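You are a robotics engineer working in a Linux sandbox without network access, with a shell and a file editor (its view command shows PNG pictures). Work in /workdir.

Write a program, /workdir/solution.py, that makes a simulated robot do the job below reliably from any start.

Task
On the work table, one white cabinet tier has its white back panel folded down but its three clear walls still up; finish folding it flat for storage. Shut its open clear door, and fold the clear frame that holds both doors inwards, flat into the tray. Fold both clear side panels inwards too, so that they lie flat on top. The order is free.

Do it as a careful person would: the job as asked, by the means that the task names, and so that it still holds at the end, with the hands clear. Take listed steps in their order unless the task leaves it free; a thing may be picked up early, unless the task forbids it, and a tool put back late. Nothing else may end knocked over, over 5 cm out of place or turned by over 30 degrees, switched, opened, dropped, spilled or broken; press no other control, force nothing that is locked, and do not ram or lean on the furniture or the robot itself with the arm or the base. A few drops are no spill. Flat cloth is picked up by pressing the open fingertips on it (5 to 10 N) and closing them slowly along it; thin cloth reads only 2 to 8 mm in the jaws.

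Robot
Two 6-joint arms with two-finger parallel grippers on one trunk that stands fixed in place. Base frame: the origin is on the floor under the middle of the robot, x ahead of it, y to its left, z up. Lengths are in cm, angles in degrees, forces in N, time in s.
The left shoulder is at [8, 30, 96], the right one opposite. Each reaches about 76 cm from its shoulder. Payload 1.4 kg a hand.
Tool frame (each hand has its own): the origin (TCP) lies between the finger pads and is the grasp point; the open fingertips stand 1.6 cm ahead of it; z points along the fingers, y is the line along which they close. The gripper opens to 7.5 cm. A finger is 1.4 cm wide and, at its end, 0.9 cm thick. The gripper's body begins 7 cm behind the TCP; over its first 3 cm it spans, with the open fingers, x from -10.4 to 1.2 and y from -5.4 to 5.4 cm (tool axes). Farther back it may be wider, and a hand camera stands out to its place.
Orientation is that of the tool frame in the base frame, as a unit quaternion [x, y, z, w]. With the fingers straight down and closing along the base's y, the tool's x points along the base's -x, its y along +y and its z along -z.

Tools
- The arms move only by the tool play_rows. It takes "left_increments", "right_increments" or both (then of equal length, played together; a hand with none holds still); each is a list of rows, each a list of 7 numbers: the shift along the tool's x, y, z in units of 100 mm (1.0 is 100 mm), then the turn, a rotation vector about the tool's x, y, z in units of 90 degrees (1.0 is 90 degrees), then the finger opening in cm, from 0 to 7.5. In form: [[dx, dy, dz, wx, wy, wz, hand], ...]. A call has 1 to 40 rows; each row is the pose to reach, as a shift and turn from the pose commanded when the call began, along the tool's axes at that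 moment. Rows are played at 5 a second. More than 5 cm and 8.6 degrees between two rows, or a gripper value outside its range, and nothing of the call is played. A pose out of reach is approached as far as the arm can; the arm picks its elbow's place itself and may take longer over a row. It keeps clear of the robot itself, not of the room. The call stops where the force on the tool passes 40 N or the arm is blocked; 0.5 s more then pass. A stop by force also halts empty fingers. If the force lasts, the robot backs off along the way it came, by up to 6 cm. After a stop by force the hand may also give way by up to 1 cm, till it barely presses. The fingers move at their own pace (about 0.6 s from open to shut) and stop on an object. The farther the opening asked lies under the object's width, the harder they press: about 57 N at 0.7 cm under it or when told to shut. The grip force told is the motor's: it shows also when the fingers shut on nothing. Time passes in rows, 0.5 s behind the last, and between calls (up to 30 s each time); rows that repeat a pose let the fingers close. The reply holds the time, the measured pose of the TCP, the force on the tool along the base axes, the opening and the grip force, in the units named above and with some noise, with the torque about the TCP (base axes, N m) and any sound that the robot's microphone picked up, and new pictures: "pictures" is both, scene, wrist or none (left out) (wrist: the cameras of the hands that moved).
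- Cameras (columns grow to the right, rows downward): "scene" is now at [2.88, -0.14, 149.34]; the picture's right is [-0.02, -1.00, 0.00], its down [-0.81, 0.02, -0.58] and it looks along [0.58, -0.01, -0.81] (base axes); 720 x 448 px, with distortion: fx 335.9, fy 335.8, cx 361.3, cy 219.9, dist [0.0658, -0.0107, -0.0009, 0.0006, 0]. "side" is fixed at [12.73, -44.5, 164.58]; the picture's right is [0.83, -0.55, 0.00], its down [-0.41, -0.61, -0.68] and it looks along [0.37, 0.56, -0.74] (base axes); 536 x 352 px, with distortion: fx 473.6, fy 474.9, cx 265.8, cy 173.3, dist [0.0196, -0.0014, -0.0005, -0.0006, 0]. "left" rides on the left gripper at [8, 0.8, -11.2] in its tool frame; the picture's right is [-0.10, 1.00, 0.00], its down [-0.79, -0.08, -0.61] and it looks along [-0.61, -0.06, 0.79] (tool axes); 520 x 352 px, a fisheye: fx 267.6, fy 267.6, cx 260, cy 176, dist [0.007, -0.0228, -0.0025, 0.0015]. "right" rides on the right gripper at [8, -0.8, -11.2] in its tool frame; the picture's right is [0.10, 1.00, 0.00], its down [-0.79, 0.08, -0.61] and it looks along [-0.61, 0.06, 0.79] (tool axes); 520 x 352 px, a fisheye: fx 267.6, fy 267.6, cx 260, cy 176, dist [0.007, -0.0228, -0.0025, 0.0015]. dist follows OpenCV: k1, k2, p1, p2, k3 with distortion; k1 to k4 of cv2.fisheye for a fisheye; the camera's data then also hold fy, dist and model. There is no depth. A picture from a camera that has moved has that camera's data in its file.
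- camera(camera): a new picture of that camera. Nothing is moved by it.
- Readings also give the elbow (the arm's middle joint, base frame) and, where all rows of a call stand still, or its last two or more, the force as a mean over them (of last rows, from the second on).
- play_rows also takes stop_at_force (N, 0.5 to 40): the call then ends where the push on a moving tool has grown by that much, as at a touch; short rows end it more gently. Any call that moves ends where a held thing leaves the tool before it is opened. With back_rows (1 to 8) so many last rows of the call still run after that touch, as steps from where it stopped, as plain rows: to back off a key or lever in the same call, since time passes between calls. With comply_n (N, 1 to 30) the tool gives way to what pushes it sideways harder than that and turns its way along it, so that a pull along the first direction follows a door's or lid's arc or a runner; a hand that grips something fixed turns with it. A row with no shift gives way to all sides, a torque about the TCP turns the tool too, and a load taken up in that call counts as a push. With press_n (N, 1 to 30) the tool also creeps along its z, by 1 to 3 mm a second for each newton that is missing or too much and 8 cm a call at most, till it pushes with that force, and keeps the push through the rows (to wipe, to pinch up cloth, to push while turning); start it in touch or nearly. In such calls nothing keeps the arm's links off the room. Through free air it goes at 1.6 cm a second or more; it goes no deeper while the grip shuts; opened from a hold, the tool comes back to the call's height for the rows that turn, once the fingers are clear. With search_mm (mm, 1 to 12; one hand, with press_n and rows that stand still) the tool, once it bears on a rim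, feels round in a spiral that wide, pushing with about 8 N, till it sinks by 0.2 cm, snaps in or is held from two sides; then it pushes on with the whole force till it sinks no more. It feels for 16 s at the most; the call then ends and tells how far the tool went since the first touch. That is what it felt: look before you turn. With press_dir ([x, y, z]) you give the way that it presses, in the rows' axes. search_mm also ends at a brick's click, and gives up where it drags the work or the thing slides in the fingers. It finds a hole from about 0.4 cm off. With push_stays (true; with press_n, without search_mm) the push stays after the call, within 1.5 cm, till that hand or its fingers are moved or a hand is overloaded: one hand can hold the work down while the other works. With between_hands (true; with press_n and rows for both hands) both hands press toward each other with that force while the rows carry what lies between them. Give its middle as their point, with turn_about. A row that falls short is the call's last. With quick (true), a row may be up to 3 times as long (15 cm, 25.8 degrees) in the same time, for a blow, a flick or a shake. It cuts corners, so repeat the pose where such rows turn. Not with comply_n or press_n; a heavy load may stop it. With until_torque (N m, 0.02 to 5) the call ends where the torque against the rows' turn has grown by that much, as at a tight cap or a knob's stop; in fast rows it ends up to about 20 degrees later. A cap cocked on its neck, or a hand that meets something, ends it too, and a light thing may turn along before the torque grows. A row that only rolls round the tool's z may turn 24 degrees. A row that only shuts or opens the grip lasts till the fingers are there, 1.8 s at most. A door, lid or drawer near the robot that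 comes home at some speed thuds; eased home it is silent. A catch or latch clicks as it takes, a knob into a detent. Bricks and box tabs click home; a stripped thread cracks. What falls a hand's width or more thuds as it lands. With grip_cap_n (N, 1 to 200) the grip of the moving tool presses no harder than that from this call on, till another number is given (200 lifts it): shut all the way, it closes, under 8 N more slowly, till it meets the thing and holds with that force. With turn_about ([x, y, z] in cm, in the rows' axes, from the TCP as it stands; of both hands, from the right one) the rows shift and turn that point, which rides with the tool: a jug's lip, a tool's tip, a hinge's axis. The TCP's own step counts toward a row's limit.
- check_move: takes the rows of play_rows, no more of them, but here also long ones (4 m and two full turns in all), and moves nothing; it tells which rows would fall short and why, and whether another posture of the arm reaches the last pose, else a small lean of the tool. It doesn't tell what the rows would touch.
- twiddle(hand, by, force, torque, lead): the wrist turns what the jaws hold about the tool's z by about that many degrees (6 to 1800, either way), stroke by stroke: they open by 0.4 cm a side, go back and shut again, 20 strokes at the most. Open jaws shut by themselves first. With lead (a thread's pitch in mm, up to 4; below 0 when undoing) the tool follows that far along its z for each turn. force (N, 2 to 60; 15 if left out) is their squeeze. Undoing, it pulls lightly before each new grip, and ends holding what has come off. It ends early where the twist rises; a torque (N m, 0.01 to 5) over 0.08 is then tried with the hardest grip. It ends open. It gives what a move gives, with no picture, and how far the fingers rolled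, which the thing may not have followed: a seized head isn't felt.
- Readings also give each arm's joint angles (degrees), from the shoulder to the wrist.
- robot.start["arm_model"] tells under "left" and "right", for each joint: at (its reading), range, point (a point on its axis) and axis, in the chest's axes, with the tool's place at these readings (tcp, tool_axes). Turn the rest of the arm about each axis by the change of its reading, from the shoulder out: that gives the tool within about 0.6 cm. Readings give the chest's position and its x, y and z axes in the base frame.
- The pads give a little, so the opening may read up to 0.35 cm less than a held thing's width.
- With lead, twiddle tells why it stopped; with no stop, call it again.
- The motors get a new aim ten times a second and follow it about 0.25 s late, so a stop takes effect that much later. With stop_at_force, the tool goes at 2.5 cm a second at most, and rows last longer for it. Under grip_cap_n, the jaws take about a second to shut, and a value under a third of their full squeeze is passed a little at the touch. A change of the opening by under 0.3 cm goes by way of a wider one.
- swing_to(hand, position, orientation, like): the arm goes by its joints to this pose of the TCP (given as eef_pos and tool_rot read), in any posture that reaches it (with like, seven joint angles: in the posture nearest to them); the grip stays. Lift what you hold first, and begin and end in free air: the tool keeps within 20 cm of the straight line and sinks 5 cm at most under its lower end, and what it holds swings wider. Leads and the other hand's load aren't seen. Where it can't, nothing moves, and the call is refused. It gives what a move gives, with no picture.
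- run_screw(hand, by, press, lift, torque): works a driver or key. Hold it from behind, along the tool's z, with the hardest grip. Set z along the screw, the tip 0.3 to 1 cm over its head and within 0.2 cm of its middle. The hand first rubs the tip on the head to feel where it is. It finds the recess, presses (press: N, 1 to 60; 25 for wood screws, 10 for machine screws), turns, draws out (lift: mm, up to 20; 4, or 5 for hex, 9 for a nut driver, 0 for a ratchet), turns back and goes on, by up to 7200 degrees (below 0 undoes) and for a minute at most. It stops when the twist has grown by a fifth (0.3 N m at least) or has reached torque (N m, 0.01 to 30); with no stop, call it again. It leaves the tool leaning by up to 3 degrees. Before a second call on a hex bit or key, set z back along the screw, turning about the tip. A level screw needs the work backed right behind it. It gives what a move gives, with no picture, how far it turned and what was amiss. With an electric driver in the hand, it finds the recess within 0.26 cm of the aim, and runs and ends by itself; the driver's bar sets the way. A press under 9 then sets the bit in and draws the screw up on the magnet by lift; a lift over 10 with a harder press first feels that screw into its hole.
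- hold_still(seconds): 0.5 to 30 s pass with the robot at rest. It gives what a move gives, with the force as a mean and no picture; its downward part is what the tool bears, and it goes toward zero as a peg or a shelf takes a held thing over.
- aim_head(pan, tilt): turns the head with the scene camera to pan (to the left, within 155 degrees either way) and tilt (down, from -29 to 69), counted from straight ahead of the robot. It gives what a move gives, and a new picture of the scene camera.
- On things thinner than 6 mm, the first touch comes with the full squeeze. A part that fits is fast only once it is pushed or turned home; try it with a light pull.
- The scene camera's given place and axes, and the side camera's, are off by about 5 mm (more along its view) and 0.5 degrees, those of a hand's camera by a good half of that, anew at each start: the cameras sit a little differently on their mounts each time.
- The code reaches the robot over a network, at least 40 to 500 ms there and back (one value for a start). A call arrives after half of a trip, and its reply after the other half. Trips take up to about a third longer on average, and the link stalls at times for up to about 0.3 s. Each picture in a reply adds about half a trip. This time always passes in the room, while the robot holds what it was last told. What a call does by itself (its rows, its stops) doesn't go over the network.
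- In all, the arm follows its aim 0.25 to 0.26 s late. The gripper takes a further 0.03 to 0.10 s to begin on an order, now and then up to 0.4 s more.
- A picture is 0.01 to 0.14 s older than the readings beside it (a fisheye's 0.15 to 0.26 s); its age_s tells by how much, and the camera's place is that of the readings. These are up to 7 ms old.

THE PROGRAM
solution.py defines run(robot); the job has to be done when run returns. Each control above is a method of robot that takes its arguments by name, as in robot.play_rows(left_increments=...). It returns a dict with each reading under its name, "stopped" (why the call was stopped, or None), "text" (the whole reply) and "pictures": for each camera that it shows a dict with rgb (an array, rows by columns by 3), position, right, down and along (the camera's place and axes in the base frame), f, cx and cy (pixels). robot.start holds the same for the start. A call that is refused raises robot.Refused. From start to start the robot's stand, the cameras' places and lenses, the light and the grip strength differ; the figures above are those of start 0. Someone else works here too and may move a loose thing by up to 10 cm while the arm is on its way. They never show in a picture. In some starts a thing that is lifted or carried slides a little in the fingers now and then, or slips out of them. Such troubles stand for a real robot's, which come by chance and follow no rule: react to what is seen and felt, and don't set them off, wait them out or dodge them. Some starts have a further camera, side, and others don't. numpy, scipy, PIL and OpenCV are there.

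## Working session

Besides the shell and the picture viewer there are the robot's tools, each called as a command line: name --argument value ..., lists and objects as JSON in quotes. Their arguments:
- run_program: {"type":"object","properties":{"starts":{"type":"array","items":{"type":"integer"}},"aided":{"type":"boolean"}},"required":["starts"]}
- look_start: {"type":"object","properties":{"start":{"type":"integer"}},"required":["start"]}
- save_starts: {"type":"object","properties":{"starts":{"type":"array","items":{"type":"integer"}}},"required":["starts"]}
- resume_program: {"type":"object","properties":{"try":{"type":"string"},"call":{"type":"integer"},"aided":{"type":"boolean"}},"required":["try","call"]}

Start 0 reads:
time: 0.0
left_eef_pos: [39.86, 30.28, 88.63]
left_tool_rot: [0.001, 1.0, 0.003, 0.003]
left_force: [-0.6, -0.7, -0.8]
left_wrist_torque: [0.03, 0.03, 0.0]
left_opening: 7.51
left_gripper_force: 0.1
left_joint angles: [-0.2, 26.6, 0.0, 93.0, 60.0, 90.4, -0.3]
left_elbow: [19.41, 30.22, 119.52]
right_eef_pos: [39.74, -30.31, 88.52]
right_tool_rot: [0.0, 1.0, -0.003, 0.002]
right_force: [-0.4, -0.2, 0.0]
right_wrist_torque: [0.0, -0.02, 0.02]
right_opening: 7.52
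right_gripper_force: 0.1
right_joint angles: [-0.3, 26.7, 0.0, 93.3, 59.9, 90.4, -0.3]
right_elbow: [19.97, -29.8, 119.69]
chest position: [-0.0, 0.0, 95.99]
chest axes: [[1.0, 0.0, 0.0], [0.0, 1.0, 0.0], [0.0, 0.0, 1.0]]
head pan, tilt: [-1.1, 54.4]
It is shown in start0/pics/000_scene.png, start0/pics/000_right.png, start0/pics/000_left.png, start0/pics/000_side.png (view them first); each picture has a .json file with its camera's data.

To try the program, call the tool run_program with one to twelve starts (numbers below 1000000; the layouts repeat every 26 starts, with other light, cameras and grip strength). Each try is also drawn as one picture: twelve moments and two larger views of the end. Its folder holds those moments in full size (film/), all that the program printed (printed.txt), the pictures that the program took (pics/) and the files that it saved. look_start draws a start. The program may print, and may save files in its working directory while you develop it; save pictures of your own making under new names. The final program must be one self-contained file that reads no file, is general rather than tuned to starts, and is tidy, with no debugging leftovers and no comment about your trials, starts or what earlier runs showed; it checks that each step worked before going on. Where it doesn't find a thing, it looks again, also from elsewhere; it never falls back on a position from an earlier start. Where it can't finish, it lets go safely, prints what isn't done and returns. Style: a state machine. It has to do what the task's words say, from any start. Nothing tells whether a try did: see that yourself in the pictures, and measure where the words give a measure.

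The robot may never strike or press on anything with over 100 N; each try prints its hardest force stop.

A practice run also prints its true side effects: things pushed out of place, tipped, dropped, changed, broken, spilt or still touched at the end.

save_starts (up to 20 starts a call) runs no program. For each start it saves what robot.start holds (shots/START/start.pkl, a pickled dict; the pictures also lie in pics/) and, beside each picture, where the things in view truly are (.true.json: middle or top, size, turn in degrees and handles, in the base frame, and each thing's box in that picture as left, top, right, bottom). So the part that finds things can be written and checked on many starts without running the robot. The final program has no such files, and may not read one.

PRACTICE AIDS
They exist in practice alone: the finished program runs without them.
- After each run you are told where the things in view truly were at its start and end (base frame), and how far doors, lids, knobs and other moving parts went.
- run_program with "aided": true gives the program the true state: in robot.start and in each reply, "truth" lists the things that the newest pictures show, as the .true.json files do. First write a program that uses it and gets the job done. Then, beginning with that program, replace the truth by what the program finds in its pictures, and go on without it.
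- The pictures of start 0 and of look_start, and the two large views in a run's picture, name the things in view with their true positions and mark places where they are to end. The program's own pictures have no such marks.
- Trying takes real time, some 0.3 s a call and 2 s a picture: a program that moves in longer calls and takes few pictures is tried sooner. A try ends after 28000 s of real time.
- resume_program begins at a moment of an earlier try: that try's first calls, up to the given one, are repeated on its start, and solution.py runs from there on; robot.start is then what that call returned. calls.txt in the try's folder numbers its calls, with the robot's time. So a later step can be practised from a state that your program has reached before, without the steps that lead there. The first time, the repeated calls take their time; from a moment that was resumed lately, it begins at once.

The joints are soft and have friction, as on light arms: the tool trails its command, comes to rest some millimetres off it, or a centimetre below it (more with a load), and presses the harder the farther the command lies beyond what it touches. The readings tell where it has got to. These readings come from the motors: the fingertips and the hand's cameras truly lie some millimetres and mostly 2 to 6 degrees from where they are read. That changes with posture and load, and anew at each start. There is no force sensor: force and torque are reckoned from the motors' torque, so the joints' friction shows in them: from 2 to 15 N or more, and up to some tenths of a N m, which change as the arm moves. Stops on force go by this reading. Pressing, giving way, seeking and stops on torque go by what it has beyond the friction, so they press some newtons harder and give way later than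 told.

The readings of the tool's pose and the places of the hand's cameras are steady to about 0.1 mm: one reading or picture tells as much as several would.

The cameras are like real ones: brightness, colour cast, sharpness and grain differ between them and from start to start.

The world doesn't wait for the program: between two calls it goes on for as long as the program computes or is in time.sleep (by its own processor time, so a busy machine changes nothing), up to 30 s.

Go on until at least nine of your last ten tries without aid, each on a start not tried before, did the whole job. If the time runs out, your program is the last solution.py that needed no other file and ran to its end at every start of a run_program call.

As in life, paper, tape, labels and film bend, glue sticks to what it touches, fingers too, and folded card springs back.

```bash
cd /workdir; ls -laR . | head -50; for f in start0/pics/*.json; do echo $f; cat $f; echo; done; nproc; free -g; python3 -V
```

```text
.:
total 16
drwxr-xr-x  4 agent agent 4096 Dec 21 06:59 .
drwxr-xr-x 22 root  root  4096 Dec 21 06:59 ..
drwxr-xr-x  2 agent agent 4096 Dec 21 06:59 pics
drwxr-xr-x  3 agent agent 4096 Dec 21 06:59 start0

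./pics:
total 8
drwxr-xr-x 2 agent agent 4096 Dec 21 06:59 .
drwxr-xr-x 4 agent agent 4096 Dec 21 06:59 ..

./start0:
total 12
drwxr-xr-x 3 agent agent 4096 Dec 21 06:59 .
drwxr-xr-x 4 agent agent 4096 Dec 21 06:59 ..
drwxr-xr-x 2 agent agent 4096 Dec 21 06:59 pics

./start0/pics:
total 1128
drwxr-xr-x 2 agent agent   4096 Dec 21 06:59 .
drwxr-xr-x 3 agent agent   4096 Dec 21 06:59 ..
-rw-r--r-- 1 agent agent    272 Jan  1  1970 000_left.json
-rw-r--r-- 1 agent agent 225323 Jan  1  1970 000_left.png
-rw-r--r-- 1 agent agent    270 Jan  1  1970 000_right.json
-rw-r--r-- 1 agent agent 230400 Jan  1  1970 000_right.png
-rw-r--r-- 1 agent agent    274 Jan  1  1970 000_scene.json
-rw-r--r-- 1 agent agent 392583 Jan  1  1970 000_scene.png
-rw-r--r-- 1 agent agent    275 Jan  1  1970 000_side.json
-rw-r--r-- 1 agent agent 271399 Jan  1  1970 000_side.png
start0/pics/000_left.json
{"position": [31.71, 31.04, 99.78], "right": [0.0978, 0.9952, 0.0062], "down": [0.7834, -0.0808, 0.6162], "along": [0.6137, -0.0554, -0.7875], "f": 267.6, "cx": 260.0, "cy": 176.0, "fy": 267.6, "dist": [0.007, -0.0228, -0.0025, 0.0015], "model": "fisheye", "age_s": 0.182}
start0/pics/000_right.json
{"position": [31.74, -31.01, 99.67], "right": [-0.0996, 0.9949, -0.0086], "down": [0.7856, 0.0839, 0.613], "along": [0.6107, 0.0543, -0.79], "f": 267.6, "cx": 260.0, "cy": 176.0, "fy": 267.6, "dist": [0.007, -0.0228, -0.0025, 0.0015], "model": "fisheye", "age_s": 0.177}
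start0/pics/000_scene.json
{"position": [2.88, -0.14, 149.34], "right": [-0.0189, -0.9998, 0.0], "down": [-0.8134, 0.0154, -0.5815], "along": [0.5814, -0.011, -0.8136], "f": 335.9, "cx": 361.3, "cy": 219.9, "fy": 335.8, "dist": [0.0658, -0.0107, -0.0009, 0.0006, 0], "model": "radial", "age_s": 0.037}
start0/pics/000_side.json
{"position": [12.73, -44.5, 164.58], "right": [0.8344, -0.5512, 0.0], "down": [-0.4056, -0.614, -0.6771], "along": [0.3732, 0.5649, -0.7359], "f": 473.6, "cx": 265.8, "cy": 173.3, "fy": 474.9, "dist": [0.0196, -0.0014, -0.0005, -0.0006, 0], "model": "radial", "age_s": 0.108}
2
               total        used        free      shared  buff/cache   available
Mem:               3           0           3           0           0           3
Swap:              0           0           0
Python 3.13.15
```

View /workdir/start0/pics/000_scene.png

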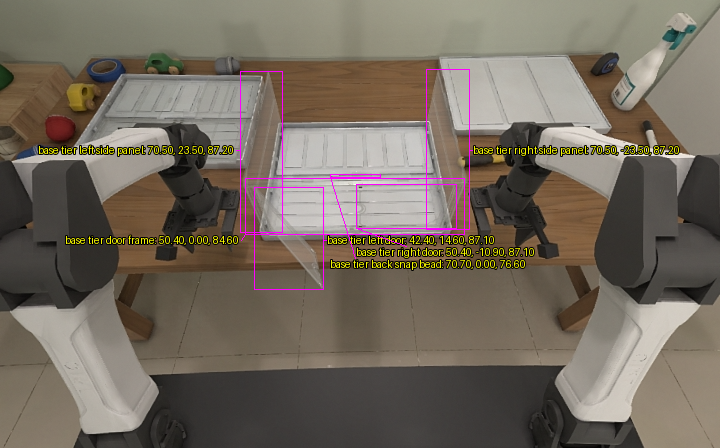

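View /workdir/start0/pics/000_side.png

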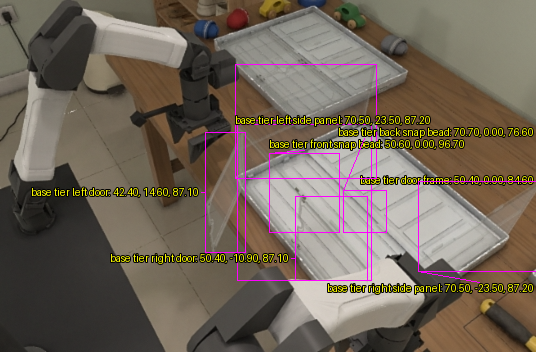

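View /workdir/start0/pics/000_left.png

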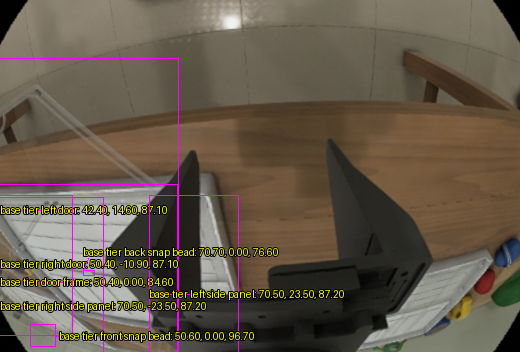

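View /workdir/start0/pics/000_right.png

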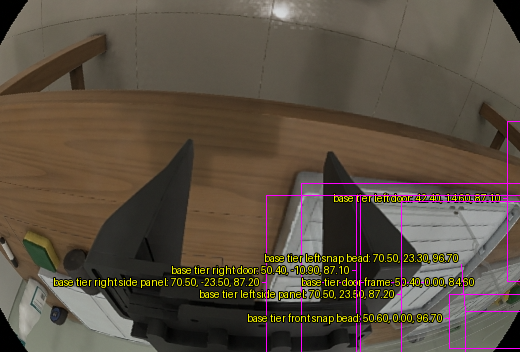

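save_starts --starts '[0,1,2,3,4,5,6,7,8,9,10,11,12,13,14,15,16,17,18,19]'

```text
shots/0: start.pkl, pics/000_scene.true.json, pics/000_right.true.json, pics/000_left.true.json, pics/000_side.true.json
shots/1: start.pkl, pics/000_scene.true.json, pics/000_right.true.json, pics/000_left.true.json, pics/000_side.true.json
shots/2: start.pkl, pics/000_scene.true.json, pics/000_right.true.json, pics/000_left.true.json, pics/000_side.true.json
shots/3: start.pkl, pics/000_scene.true.json, pics/000_right.true.json, pics/000_left.true.json, pics/000_side.true.json
shots/4: start.pkl, pics/000_scene.true.json, pics/000_right.true.json, pics/000_left.true.json, pics/000_side.true.json
shots/5: start.pkl, pics/000_scene.true.json, pics/000_right.true.json, pics/000_left.true.json, pics/000_side.true.json
shots/6: start.pkl, pics/000_scene.true.json, pics/000_right.true.json, pics/000_left.true.json, pics/000_side.true.json
shots/7: start.pkl, pics/000_scene.true.json, pics/000_right.true.json, pics/000_left.true.json, pics/000_side.true.json
shots/8: start.pkl, pics/000_scene.true.json, pics/000_right.true.json, pics/000_left.true.json, pics/000_side.true.json
shots/9: start.pkl, pics/000_scene.true.json, pics/000_right.true.json, pics/000_left.true.json, pics/000_side.true.json
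shots/10: start.pkl, pics/000_scene.true.json, pics/000_right.true.json, pics/000_left.true.json, pics/000_side.true.json
shots/11: start.pkl, pics/000_scene.true.json, pics/000_right.true.json, pics/000_left.true.json, pics/000_side.true.json
shots/12: start.pkl, pics/000_scene.true.json, pics/000_right.true.json, pics/000_left.true.json, pics/000_side.true.json
shots/13: start.pkl, pics/000_scene.true.json, pics/000_right.true.json, pics/000_left.true.json, pics/000_side.true.json
shots/14: start.pkl, pics/000_scene.true.json, pics/000_right.true.json, pics/000_left.true.json, pics/000_side.true.json
shots/15: start.pkl, pics/000_scene.true.json, pics/000_right.true.json, pics/000_left.true.json, pics/000_side.true.json
shots/16: start.pkl, pics/000_scene.true.json, pics/000_right.true.json, pics/000_left.true.json, pics/000_side.true.json
shots/17: start.pkl, pics/000_scene.true.json, pics/000_right.true.json, pics/000_left.true.json, pics/000_side.true.json
shots/18: start.pkl, pics/000_scene.true.json, pics/000_right.true.json, pics/000_left.true.json, pics/000_side.true.json
shots/19: start.pkl, pics/000_scene.true.json, pics/000_right.true.json, pics/000_left.true.json, pics/000_side.true.json
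```

save_starts --starts '[20,21,22,23,24,25,26,27,28,29,30,31,32,33,34,35,36,37,38,39]'

```text
shots/20: start.pkl, pics/000_scene.true.json, pics/000_right.true.json, pics/000_left.true.json, pics/000_side.true.json
shots/21: start.pkl, pics/000_scene.true.json, pics/000_right.true.json, pics/000_left.true.json, pics/000_side.true.json
shots/22: start.pkl, pics/000_scene.true.json, pics/000_right.true.json, pics/000_left.true.json, pics/000_side.true.json
shots/23: start.pkl, pics/000_scene.true.json, pics/000_right.true.json, pics/000_left.true.json, pics/000_side.true.json
shots/24: start.pkl, pics/000_scene.true.json, pics/000_right.true.json, pics/000_left.true.json, pics/000_side.true.json
shots/25: start.pkl, pics/000_scene.true.json, pics/000_right.true.json, pics/000_left.true.json, pics/000_side.true.json
shots/26: start.pkl, pics/000_scene.true.json, pics/000_right.true.json, pics/000_left.true.json, pics/000_side.true.json
shots/27: start.pkl, pics/000_scene.true.json, pics/000_right.true.json, pics/000_left.true.json, pics/000_side.true.json
shots/28: start.pkl, pics/000_scene.true.json, pics/000_right.true.json, pics/000_left.true.json, pics/000_side.true.json
shots/29: start.pkl, pics/000_scene.true.json, pics/000_right.true.json, pics/000_left.true.json, pics/000_side.true.json
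shots/30: start.pkl, pics/000_scene.true.json, pics/000_right.true.json, pics/000_left.true.json, pics/000_side.true.json
shots/31: start.pkl, pics/000_scene.true.json, pics/000_right.true.json, pics/000_left.true.json, pics/000_side.true.json
shots/32: start.pkl, pics/000_scene.true.json, pics/000_right.true.json, pics/000_left.true.json, pics/000_side.true.json
shots/33: start.pkl, pics/000_scene.true.json, pics/000_right.true.json, pics/000_left.true.json, pics/000_side.true.json
shots/34: start.pkl, pics/000_scene.true.json, pics/000_right.true.json, pics/000_left.true.json, pics/000_side.true.json
shots/35: start.pkl, pics/000_scene.true.json, pics/000_right.true.json, pics/000_left.true.json, pics/000_side.true.json
shots/36: start.pkl, pics/000_scene.true.json, pics/000_right.true.json, pics/000_left.true.json, pics/000_side.true.json
shots/37: start.pkl, pics/000_scene.true.json, pics/000_right.true.json, pics/000_left.true.json, pics/000_side.true.json
shots/38: start.pkl, pics/000_scene.true.json, pics/000_right.true.json, pics/000_left.true.json, pics/000_side.true.json
shots/39: start.pkl, pics/000_scene.true.json, pics/000_right.true.json, pics/000_left.true.json, pics/000_side.true.json
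```

```bash
cd /workdir; ls shots/0 shots/0/pics; cat shots/0/pics/000_scene.true.json; echo; cat shots/0/pics/000_side.true.json; echo; python3 -c "
import pickle
d=pickle.load(open('shots/0/start.pkl','rb'))
for k,v in d.items():
    if k=='pictures':
        for c,p in v.items(): print(c,{a:(b if a!='rgb' else b.shape) for a,b in p.items()})
    else: print(k,':',v)
"; pip list 2>/dev/null
```

```text
shots/0:
pics
start.pkl

shots/0/pics:
000_left.json
000_left.png
000_left.true.json
000_right.json
000_right.png
000_right.true.json
000_scene.json
000_scene.png
000_scene.true.json
000_side.json
000_side.png
000_side.true.json
{"time_s": 0.0, "things": [{"name": "base tier left door", "centre": [42.4, 14.6, 87.1], "handles": [[35.2, 8.8, 87.1]], "moves": "turns", "axis": [0.0, 0.0, -1.0], "pivot": [50.4, 21.3, 79.0], "now": 50.0, "shut_open": [0.0, 150.0], "box": [254, 187, 323, 289]}, {"name": "base tier door frame", "centre": [50.4, 0.0, 84.6], "handles": [[50.4, 0.0, 96.3]], "moves": "turns", "axis": [0.0, -1.0, 0.0], "pivot": [50.4, 0.0, 76.8], "now": 90.0, "shut_open": [0.0, 90.0], "box": [245, 178, 464, 234]}, {"name": "base tier left side panel", "centre": [70.5, 23.5, 87.2], "handles": [[70.5, 23.5, 95.2]], "moves": "turns", "axis": [-1.0, 0.0, 0.0], "pivot": [70.5, 23.5, 77.9], "now": 90.0, "shut_open": [0.0, 90.0], "box": [240, 71, 282, 232]}, {"name": "base tier right side panel", "centre": [70.5, -23.5, 87.2], "handles": [[70.5, -23.5, 95.2]], "moves": "turns", "axis": [1.0, 0.0, 0.0], "pivot": [70.5, -23.5, 77.9], "now": 90.0, "shut_open": [0.0, 90.0], "box": [426, 69, 469, 229]}, {"name": "base tier right door", "centre": [50.4, -10.9, 87.1], "handles": [[50.2, -1.6, 87.1]], "moves": "turns", "axis": [0.0, 0.0, 1.0], "pivot": [50.4, -21.3, 79.0], "now":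 0.0, "shut_open": [0.0, 150.0], "box": [356, 184, 456, 228]}, {"name": "base tier left snap bead", "centre": [70.5, 23.3, 96.7], "moves": "slides", "axis": [0.0, 0.0, -1.0], "now": 0.0, "shut_open": [0.0, 0.4]}, {"name": "base tier front snap bead", "centre": [50.6, 0.0, 96.7], "moves": "slides", "axis": [0.0, 0.0, -1.0], "now": 0.0, "shut_open": [0.0, 0.4]}, {"name": "base tier back snap bead", "centre": [70.7, 0.0, 76.6], "moves": "slides", "axis": [1.0, 0.0, 0.0], "now": 0.0, "shut_open": [0.0, 0.4], "box": [330, 174, 380, 177]}]}
{"time_s": 0.0, "things": [{"name": "base tier left door", "centre": [42.4, 14.6, 87.1], "handles": [[35.2, 8.8, 87.1]], "moves": "turns", "axis": [0.0, 0.0, -1.0], "pivot": [50.4, 21.3, 79.0], "now": 50.0, "shut_open": [0.0, 150.0], "box": [205, 132, 245, 252]}, {"name": "base tier door frame", "centre": [50.4, 0.0, 84.6], "handles": [[50.4, 0.0, 96.3]], "moves": "turns", "axis": [0.0, -1.0, 0.0], "pivot": [50.4, 0.0, 76.8], "now": 90.0, "shut_open": [0.0, 90.0], "box": [237, 124, 371, 280]}, {"name": "base tier left side panel", "centre": [70.5, 23.5, 87.2], "handles": [[70.5, 23.5, 95.2]], "moves": "turns", "axis": [-1.0, 0.0, 0.0], "pivot": [70.5, 23.5, 77.9], "now": 90.0, "shut_open": [0.0, 90.0], "box": [235, 64, 376, 178]}, {"name": "base tier right side panel", "centre": [70.5, -23.5, 87.2], "handles": [[70.5, -23.5, 95.2]], "moves": "turns", "axis": [1.0, 0.0, 0.0], "pivot": [70.5, -23.5, 77.9], "now": 90.0, "shut_open": [0.0, 90.0], "box": [418, 181, 540, 271]}, {"name": "base tier right door", "centre": [50.4, -10.9, 87.1], "handles": [[50.2, -1.6, 87.1]], "moves": "turns", "axis": [0.0, 0.0, 1.0], "pivot": [50.4, -21.3, 79.0], "now": 0.0, "shut_open": [0.0, 150.0], "box": [295, 196, 367, 280]}, {"name": "base tier left snap bead",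 "centre": [70.5, 23.3, 96.7], "moves": "slides", "axis": [0.0, 0.0, -1.0], "now": 0.0, "shut_open": [0.0, 0.4]}, {"name": "base tier front snap bead", "centre": [50.6, 0.0, 96.7], "moves": "slides", "axis": [0.0, 0.0, -1.0], "now": 0.0, "shut_open": [0.0, 0.4], "box": [269, 153, 339, 232]}, {"name": "base tier back snap bead", "centre": [70.7, 0.0, 76.6], "moves": "slides", "axis": [1.0, 0.0, 0.0], "now": 0.0, "shut_open": [0.0, 0.4], "box": [343, 190, 386, 232]}]}
stopped : None
text : time: 0.0
left_eef_pos: [39.86, 30.28, 88.63]
left_tool_rot: [0.001, 1.0, 0.003, 0.003]
left_force: [-0.6, -0.7, -0.8]
left_wrist_torque: [0.03, 0.03, 0.0]
left_opening: 7.51
left_gripper_force: 0.1
left_joint angles: [-0.2, 26.6, 0.0, 93.0, 60.0, 90.4, -0.3]
left_elbow: [19.41, 30.22, 119.52]
right_eef_pos: [39.74, -30.31, 88.52]
right_tool_rot: [0.0, 1.0, -0.003, 0.002]
right_force: [-0.4, -0.2, 0.0]
right_wrist_torque: [0.0, -0.02, 0.02]
right_opening: 7.52
right_gripper_force: 0.1
right_joint angles: [-0.3, 26.7, 0.0, 93.3, 59.9, 90.4, -0.3]
right_elbow: [19.97, -29.8, 119.69]
chest position: [-0.0, 0.0, 95.99]
chest axes: [[1.0, 0.0, 0.0], [0.0, 1.0, 0.0], [0.0, 0.0, 1.0]]
head pan, tilt: [-1.1, 54.4]
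time : 0.0
left_eef_pos : [39.86, 30.28, 88.63]
left_tool_rot : [0.001, 1.0, 0.003, 0.003]
left_force : [-0.6, -0.7, -0.8]
left_wrist_torque : [0.03, 0.03, 0.0]
left_opening : 7.51
left_gripper_force : 0.1
left_joint angles : [-0.2, 26.6, 0.0, 93.0, 60.0, 90.4, -0.3]
left_elbow : [19.41, 30.22, 119.52]
right_eef_pos : [39.74, -30.31, 88.52]
right_tool_rot : [0.0, 1.0, -0.003, 0.002]
right_force : [-0.4, -0.2, 0.0]
right_wrist_torque : [0.0, -0.02, 0.02]
right_opening : 7.52
right_gripper_force : 0.1
right_joint angles : [-0.3, 26.7, 0.0, 93.3, 59.9, 90.4, -0.3]
right_elbow : [19.97, -29.8, 119.69]
chest position : [-0.0, 0.0, 95.99]
chest axes : [[1.0, 0.0, 0.0], [0.0, 1.0, 0.0], [0.0, 0.0, 1.0]]
head pan, tilt : [-1.1, 54.4]
scene {'position': array([ 2.8800e+00, -1.4000e-01,  1.4934e+02]), 'right': array([-0.0189, -0.9998,  0.    ]), 'down': array([-0.8134,  0.0154, -0.5815]), 'along': array([ 0.5814, -0.011 , -0.8136]), 'f': 335.9, 'cx': 361.3, 'cy': 219.9, 'fy': 335.8, 'dist': array([ 0.0658, -0.0107, -0.0009,  0.0006,  0.    ]), 'model': 'radial', 'age_s': 0.037, 'rgb': (448, 720, 3)}
right {'position': array([ 31.74, -31.01,  99.67]), 'right': array([-0.0996,  0.9949, -0.0086]), 'down': array([0.7856, 0.0839, 0.613 ]), 'along': array([ 0.6107,  0.0543, -0.79  ]), 'f': 267.6, 'cx': 260.0, 'cy': 176.0, 'fy': 267.6, 'dist': array([ 0.007 , -0.0228, -0.0025,  0.0015]), 'model': 'fisheye', 'age_s': 0.177, 'rgb': (352, 520, 3)}
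left {'position': array([31.71, 31.04, 99.78]), 'right': array([0.0978, 0.9952, 0.0062]), 'down': array([ 0.7834, -0.0808,  0.6162]), 'along': array([ 0.6137, -0.0554, -0.7875]), 'f': 267.6, 'cx': 260.0, 'cy': 176.0, 'fy': 267.6, 'dist': array([ 0.007 , -0.0228, -0.0025,  0.0015]), 'model': 'fisheye', 'age_s': 0.182, 'rgb': (352, 520, 3)}
side {'position': array([ 12.73, -44.5 , 164.58]), 'right': array([ 0.8344, -0.5512,  0.    ]), 'down': array([-0.4056, -0.614 , -0.6771]), 'along': array([ 0.3732,  0.5649, -0.7359]), 'f': 473.6, 'cx': 265.8, 'cy': 173.3, 'fy': 474.9, 'dist': array([ 0.0196, -0.0014, -0.0005, -0.0006,  0.    ]), 'model': 'radial', 'age_s': 0.108, 'rgb': (352, 536, 3)}
arm_model : {'left': {'at': [-0.24, 26.63, 0.0, 93.01, 60.01, 90.39, -0.34], 'range': [[-148.0, 173.0], [-88.0, 118.0], [0.0, 0.0], [2.0, 175.0], [-88.0, 88.0], [2.0, 178.0], [-118.0, 118.0]], 'point': [[6.0, 30.0, -4.09], [8.0, 30.01, 0.0], [8.0, 30.01, 0.0], [19.83, 30.06, 23.6], [44.1, 30.16, 16.7], [48.09, 30.18, 9.32], [44.16, 30.19, 5.77]], 'axis': [[0.0, 0.0, -1.0], [-0.0043, 1.0, 0.0], [0.0, 0.0, 0.0], [-0.0043, 1.0, 0.0], [-0.0043, 1.0, 0.0], [1.0, 0.0043, 0.0062], [-0.0061, -0.0069, 1.0]], 'slides': [False, False, False, False, False, False, False], 'tcp': [39.84, 30.28, -7.36], 'tool_axes': [[-1.0, 0.0016, -0.0061], [0.0016, 1.0, 0.0069], [0.0061, 0.0069, -1.0]]}, 'right': {'at': [-0.26, 26.67, 0.0, 93.27, 59.91, 90.4, -0.31], 'range': [[-148.0, 173.0], [-88.0, 118.0], [0.0, 0.0], [2.0, 175.0], [-88.0, 88.0], [2.0, 178.0], [-118.0, 118.0]], 'point': [[6.0, -30.0, -4.09], [8.0, -30.01, 0.0], [8.0, -30.01, 0.0], [19.85, -30.06, 23.59], [44.07, -30.17, 16.56], [48.04, -30.19, 9.18], [44.1, -30.2, 5.63]], 'axis': [[0.0, 0.0, 1.0], [0.0046, 1.0, 0.0], [0.0, 0.0, 0.0], [0.0046, 1.0,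 0.0], [0.0046, 1.0, 0.0], [-1.0, 0.0046, -0.0027], [0.0027, -0.0069, -1.0]], 'slides': [False, False, False, False, False, False, False], 'tcp': [39.74, -30.29, -7.48], 'tool_axes': [[-1.0, -0.0007, -0.0027], [-0.0007, 1.0, -0.0069], [0.0027, -0.0069, -1.0]]}}
```

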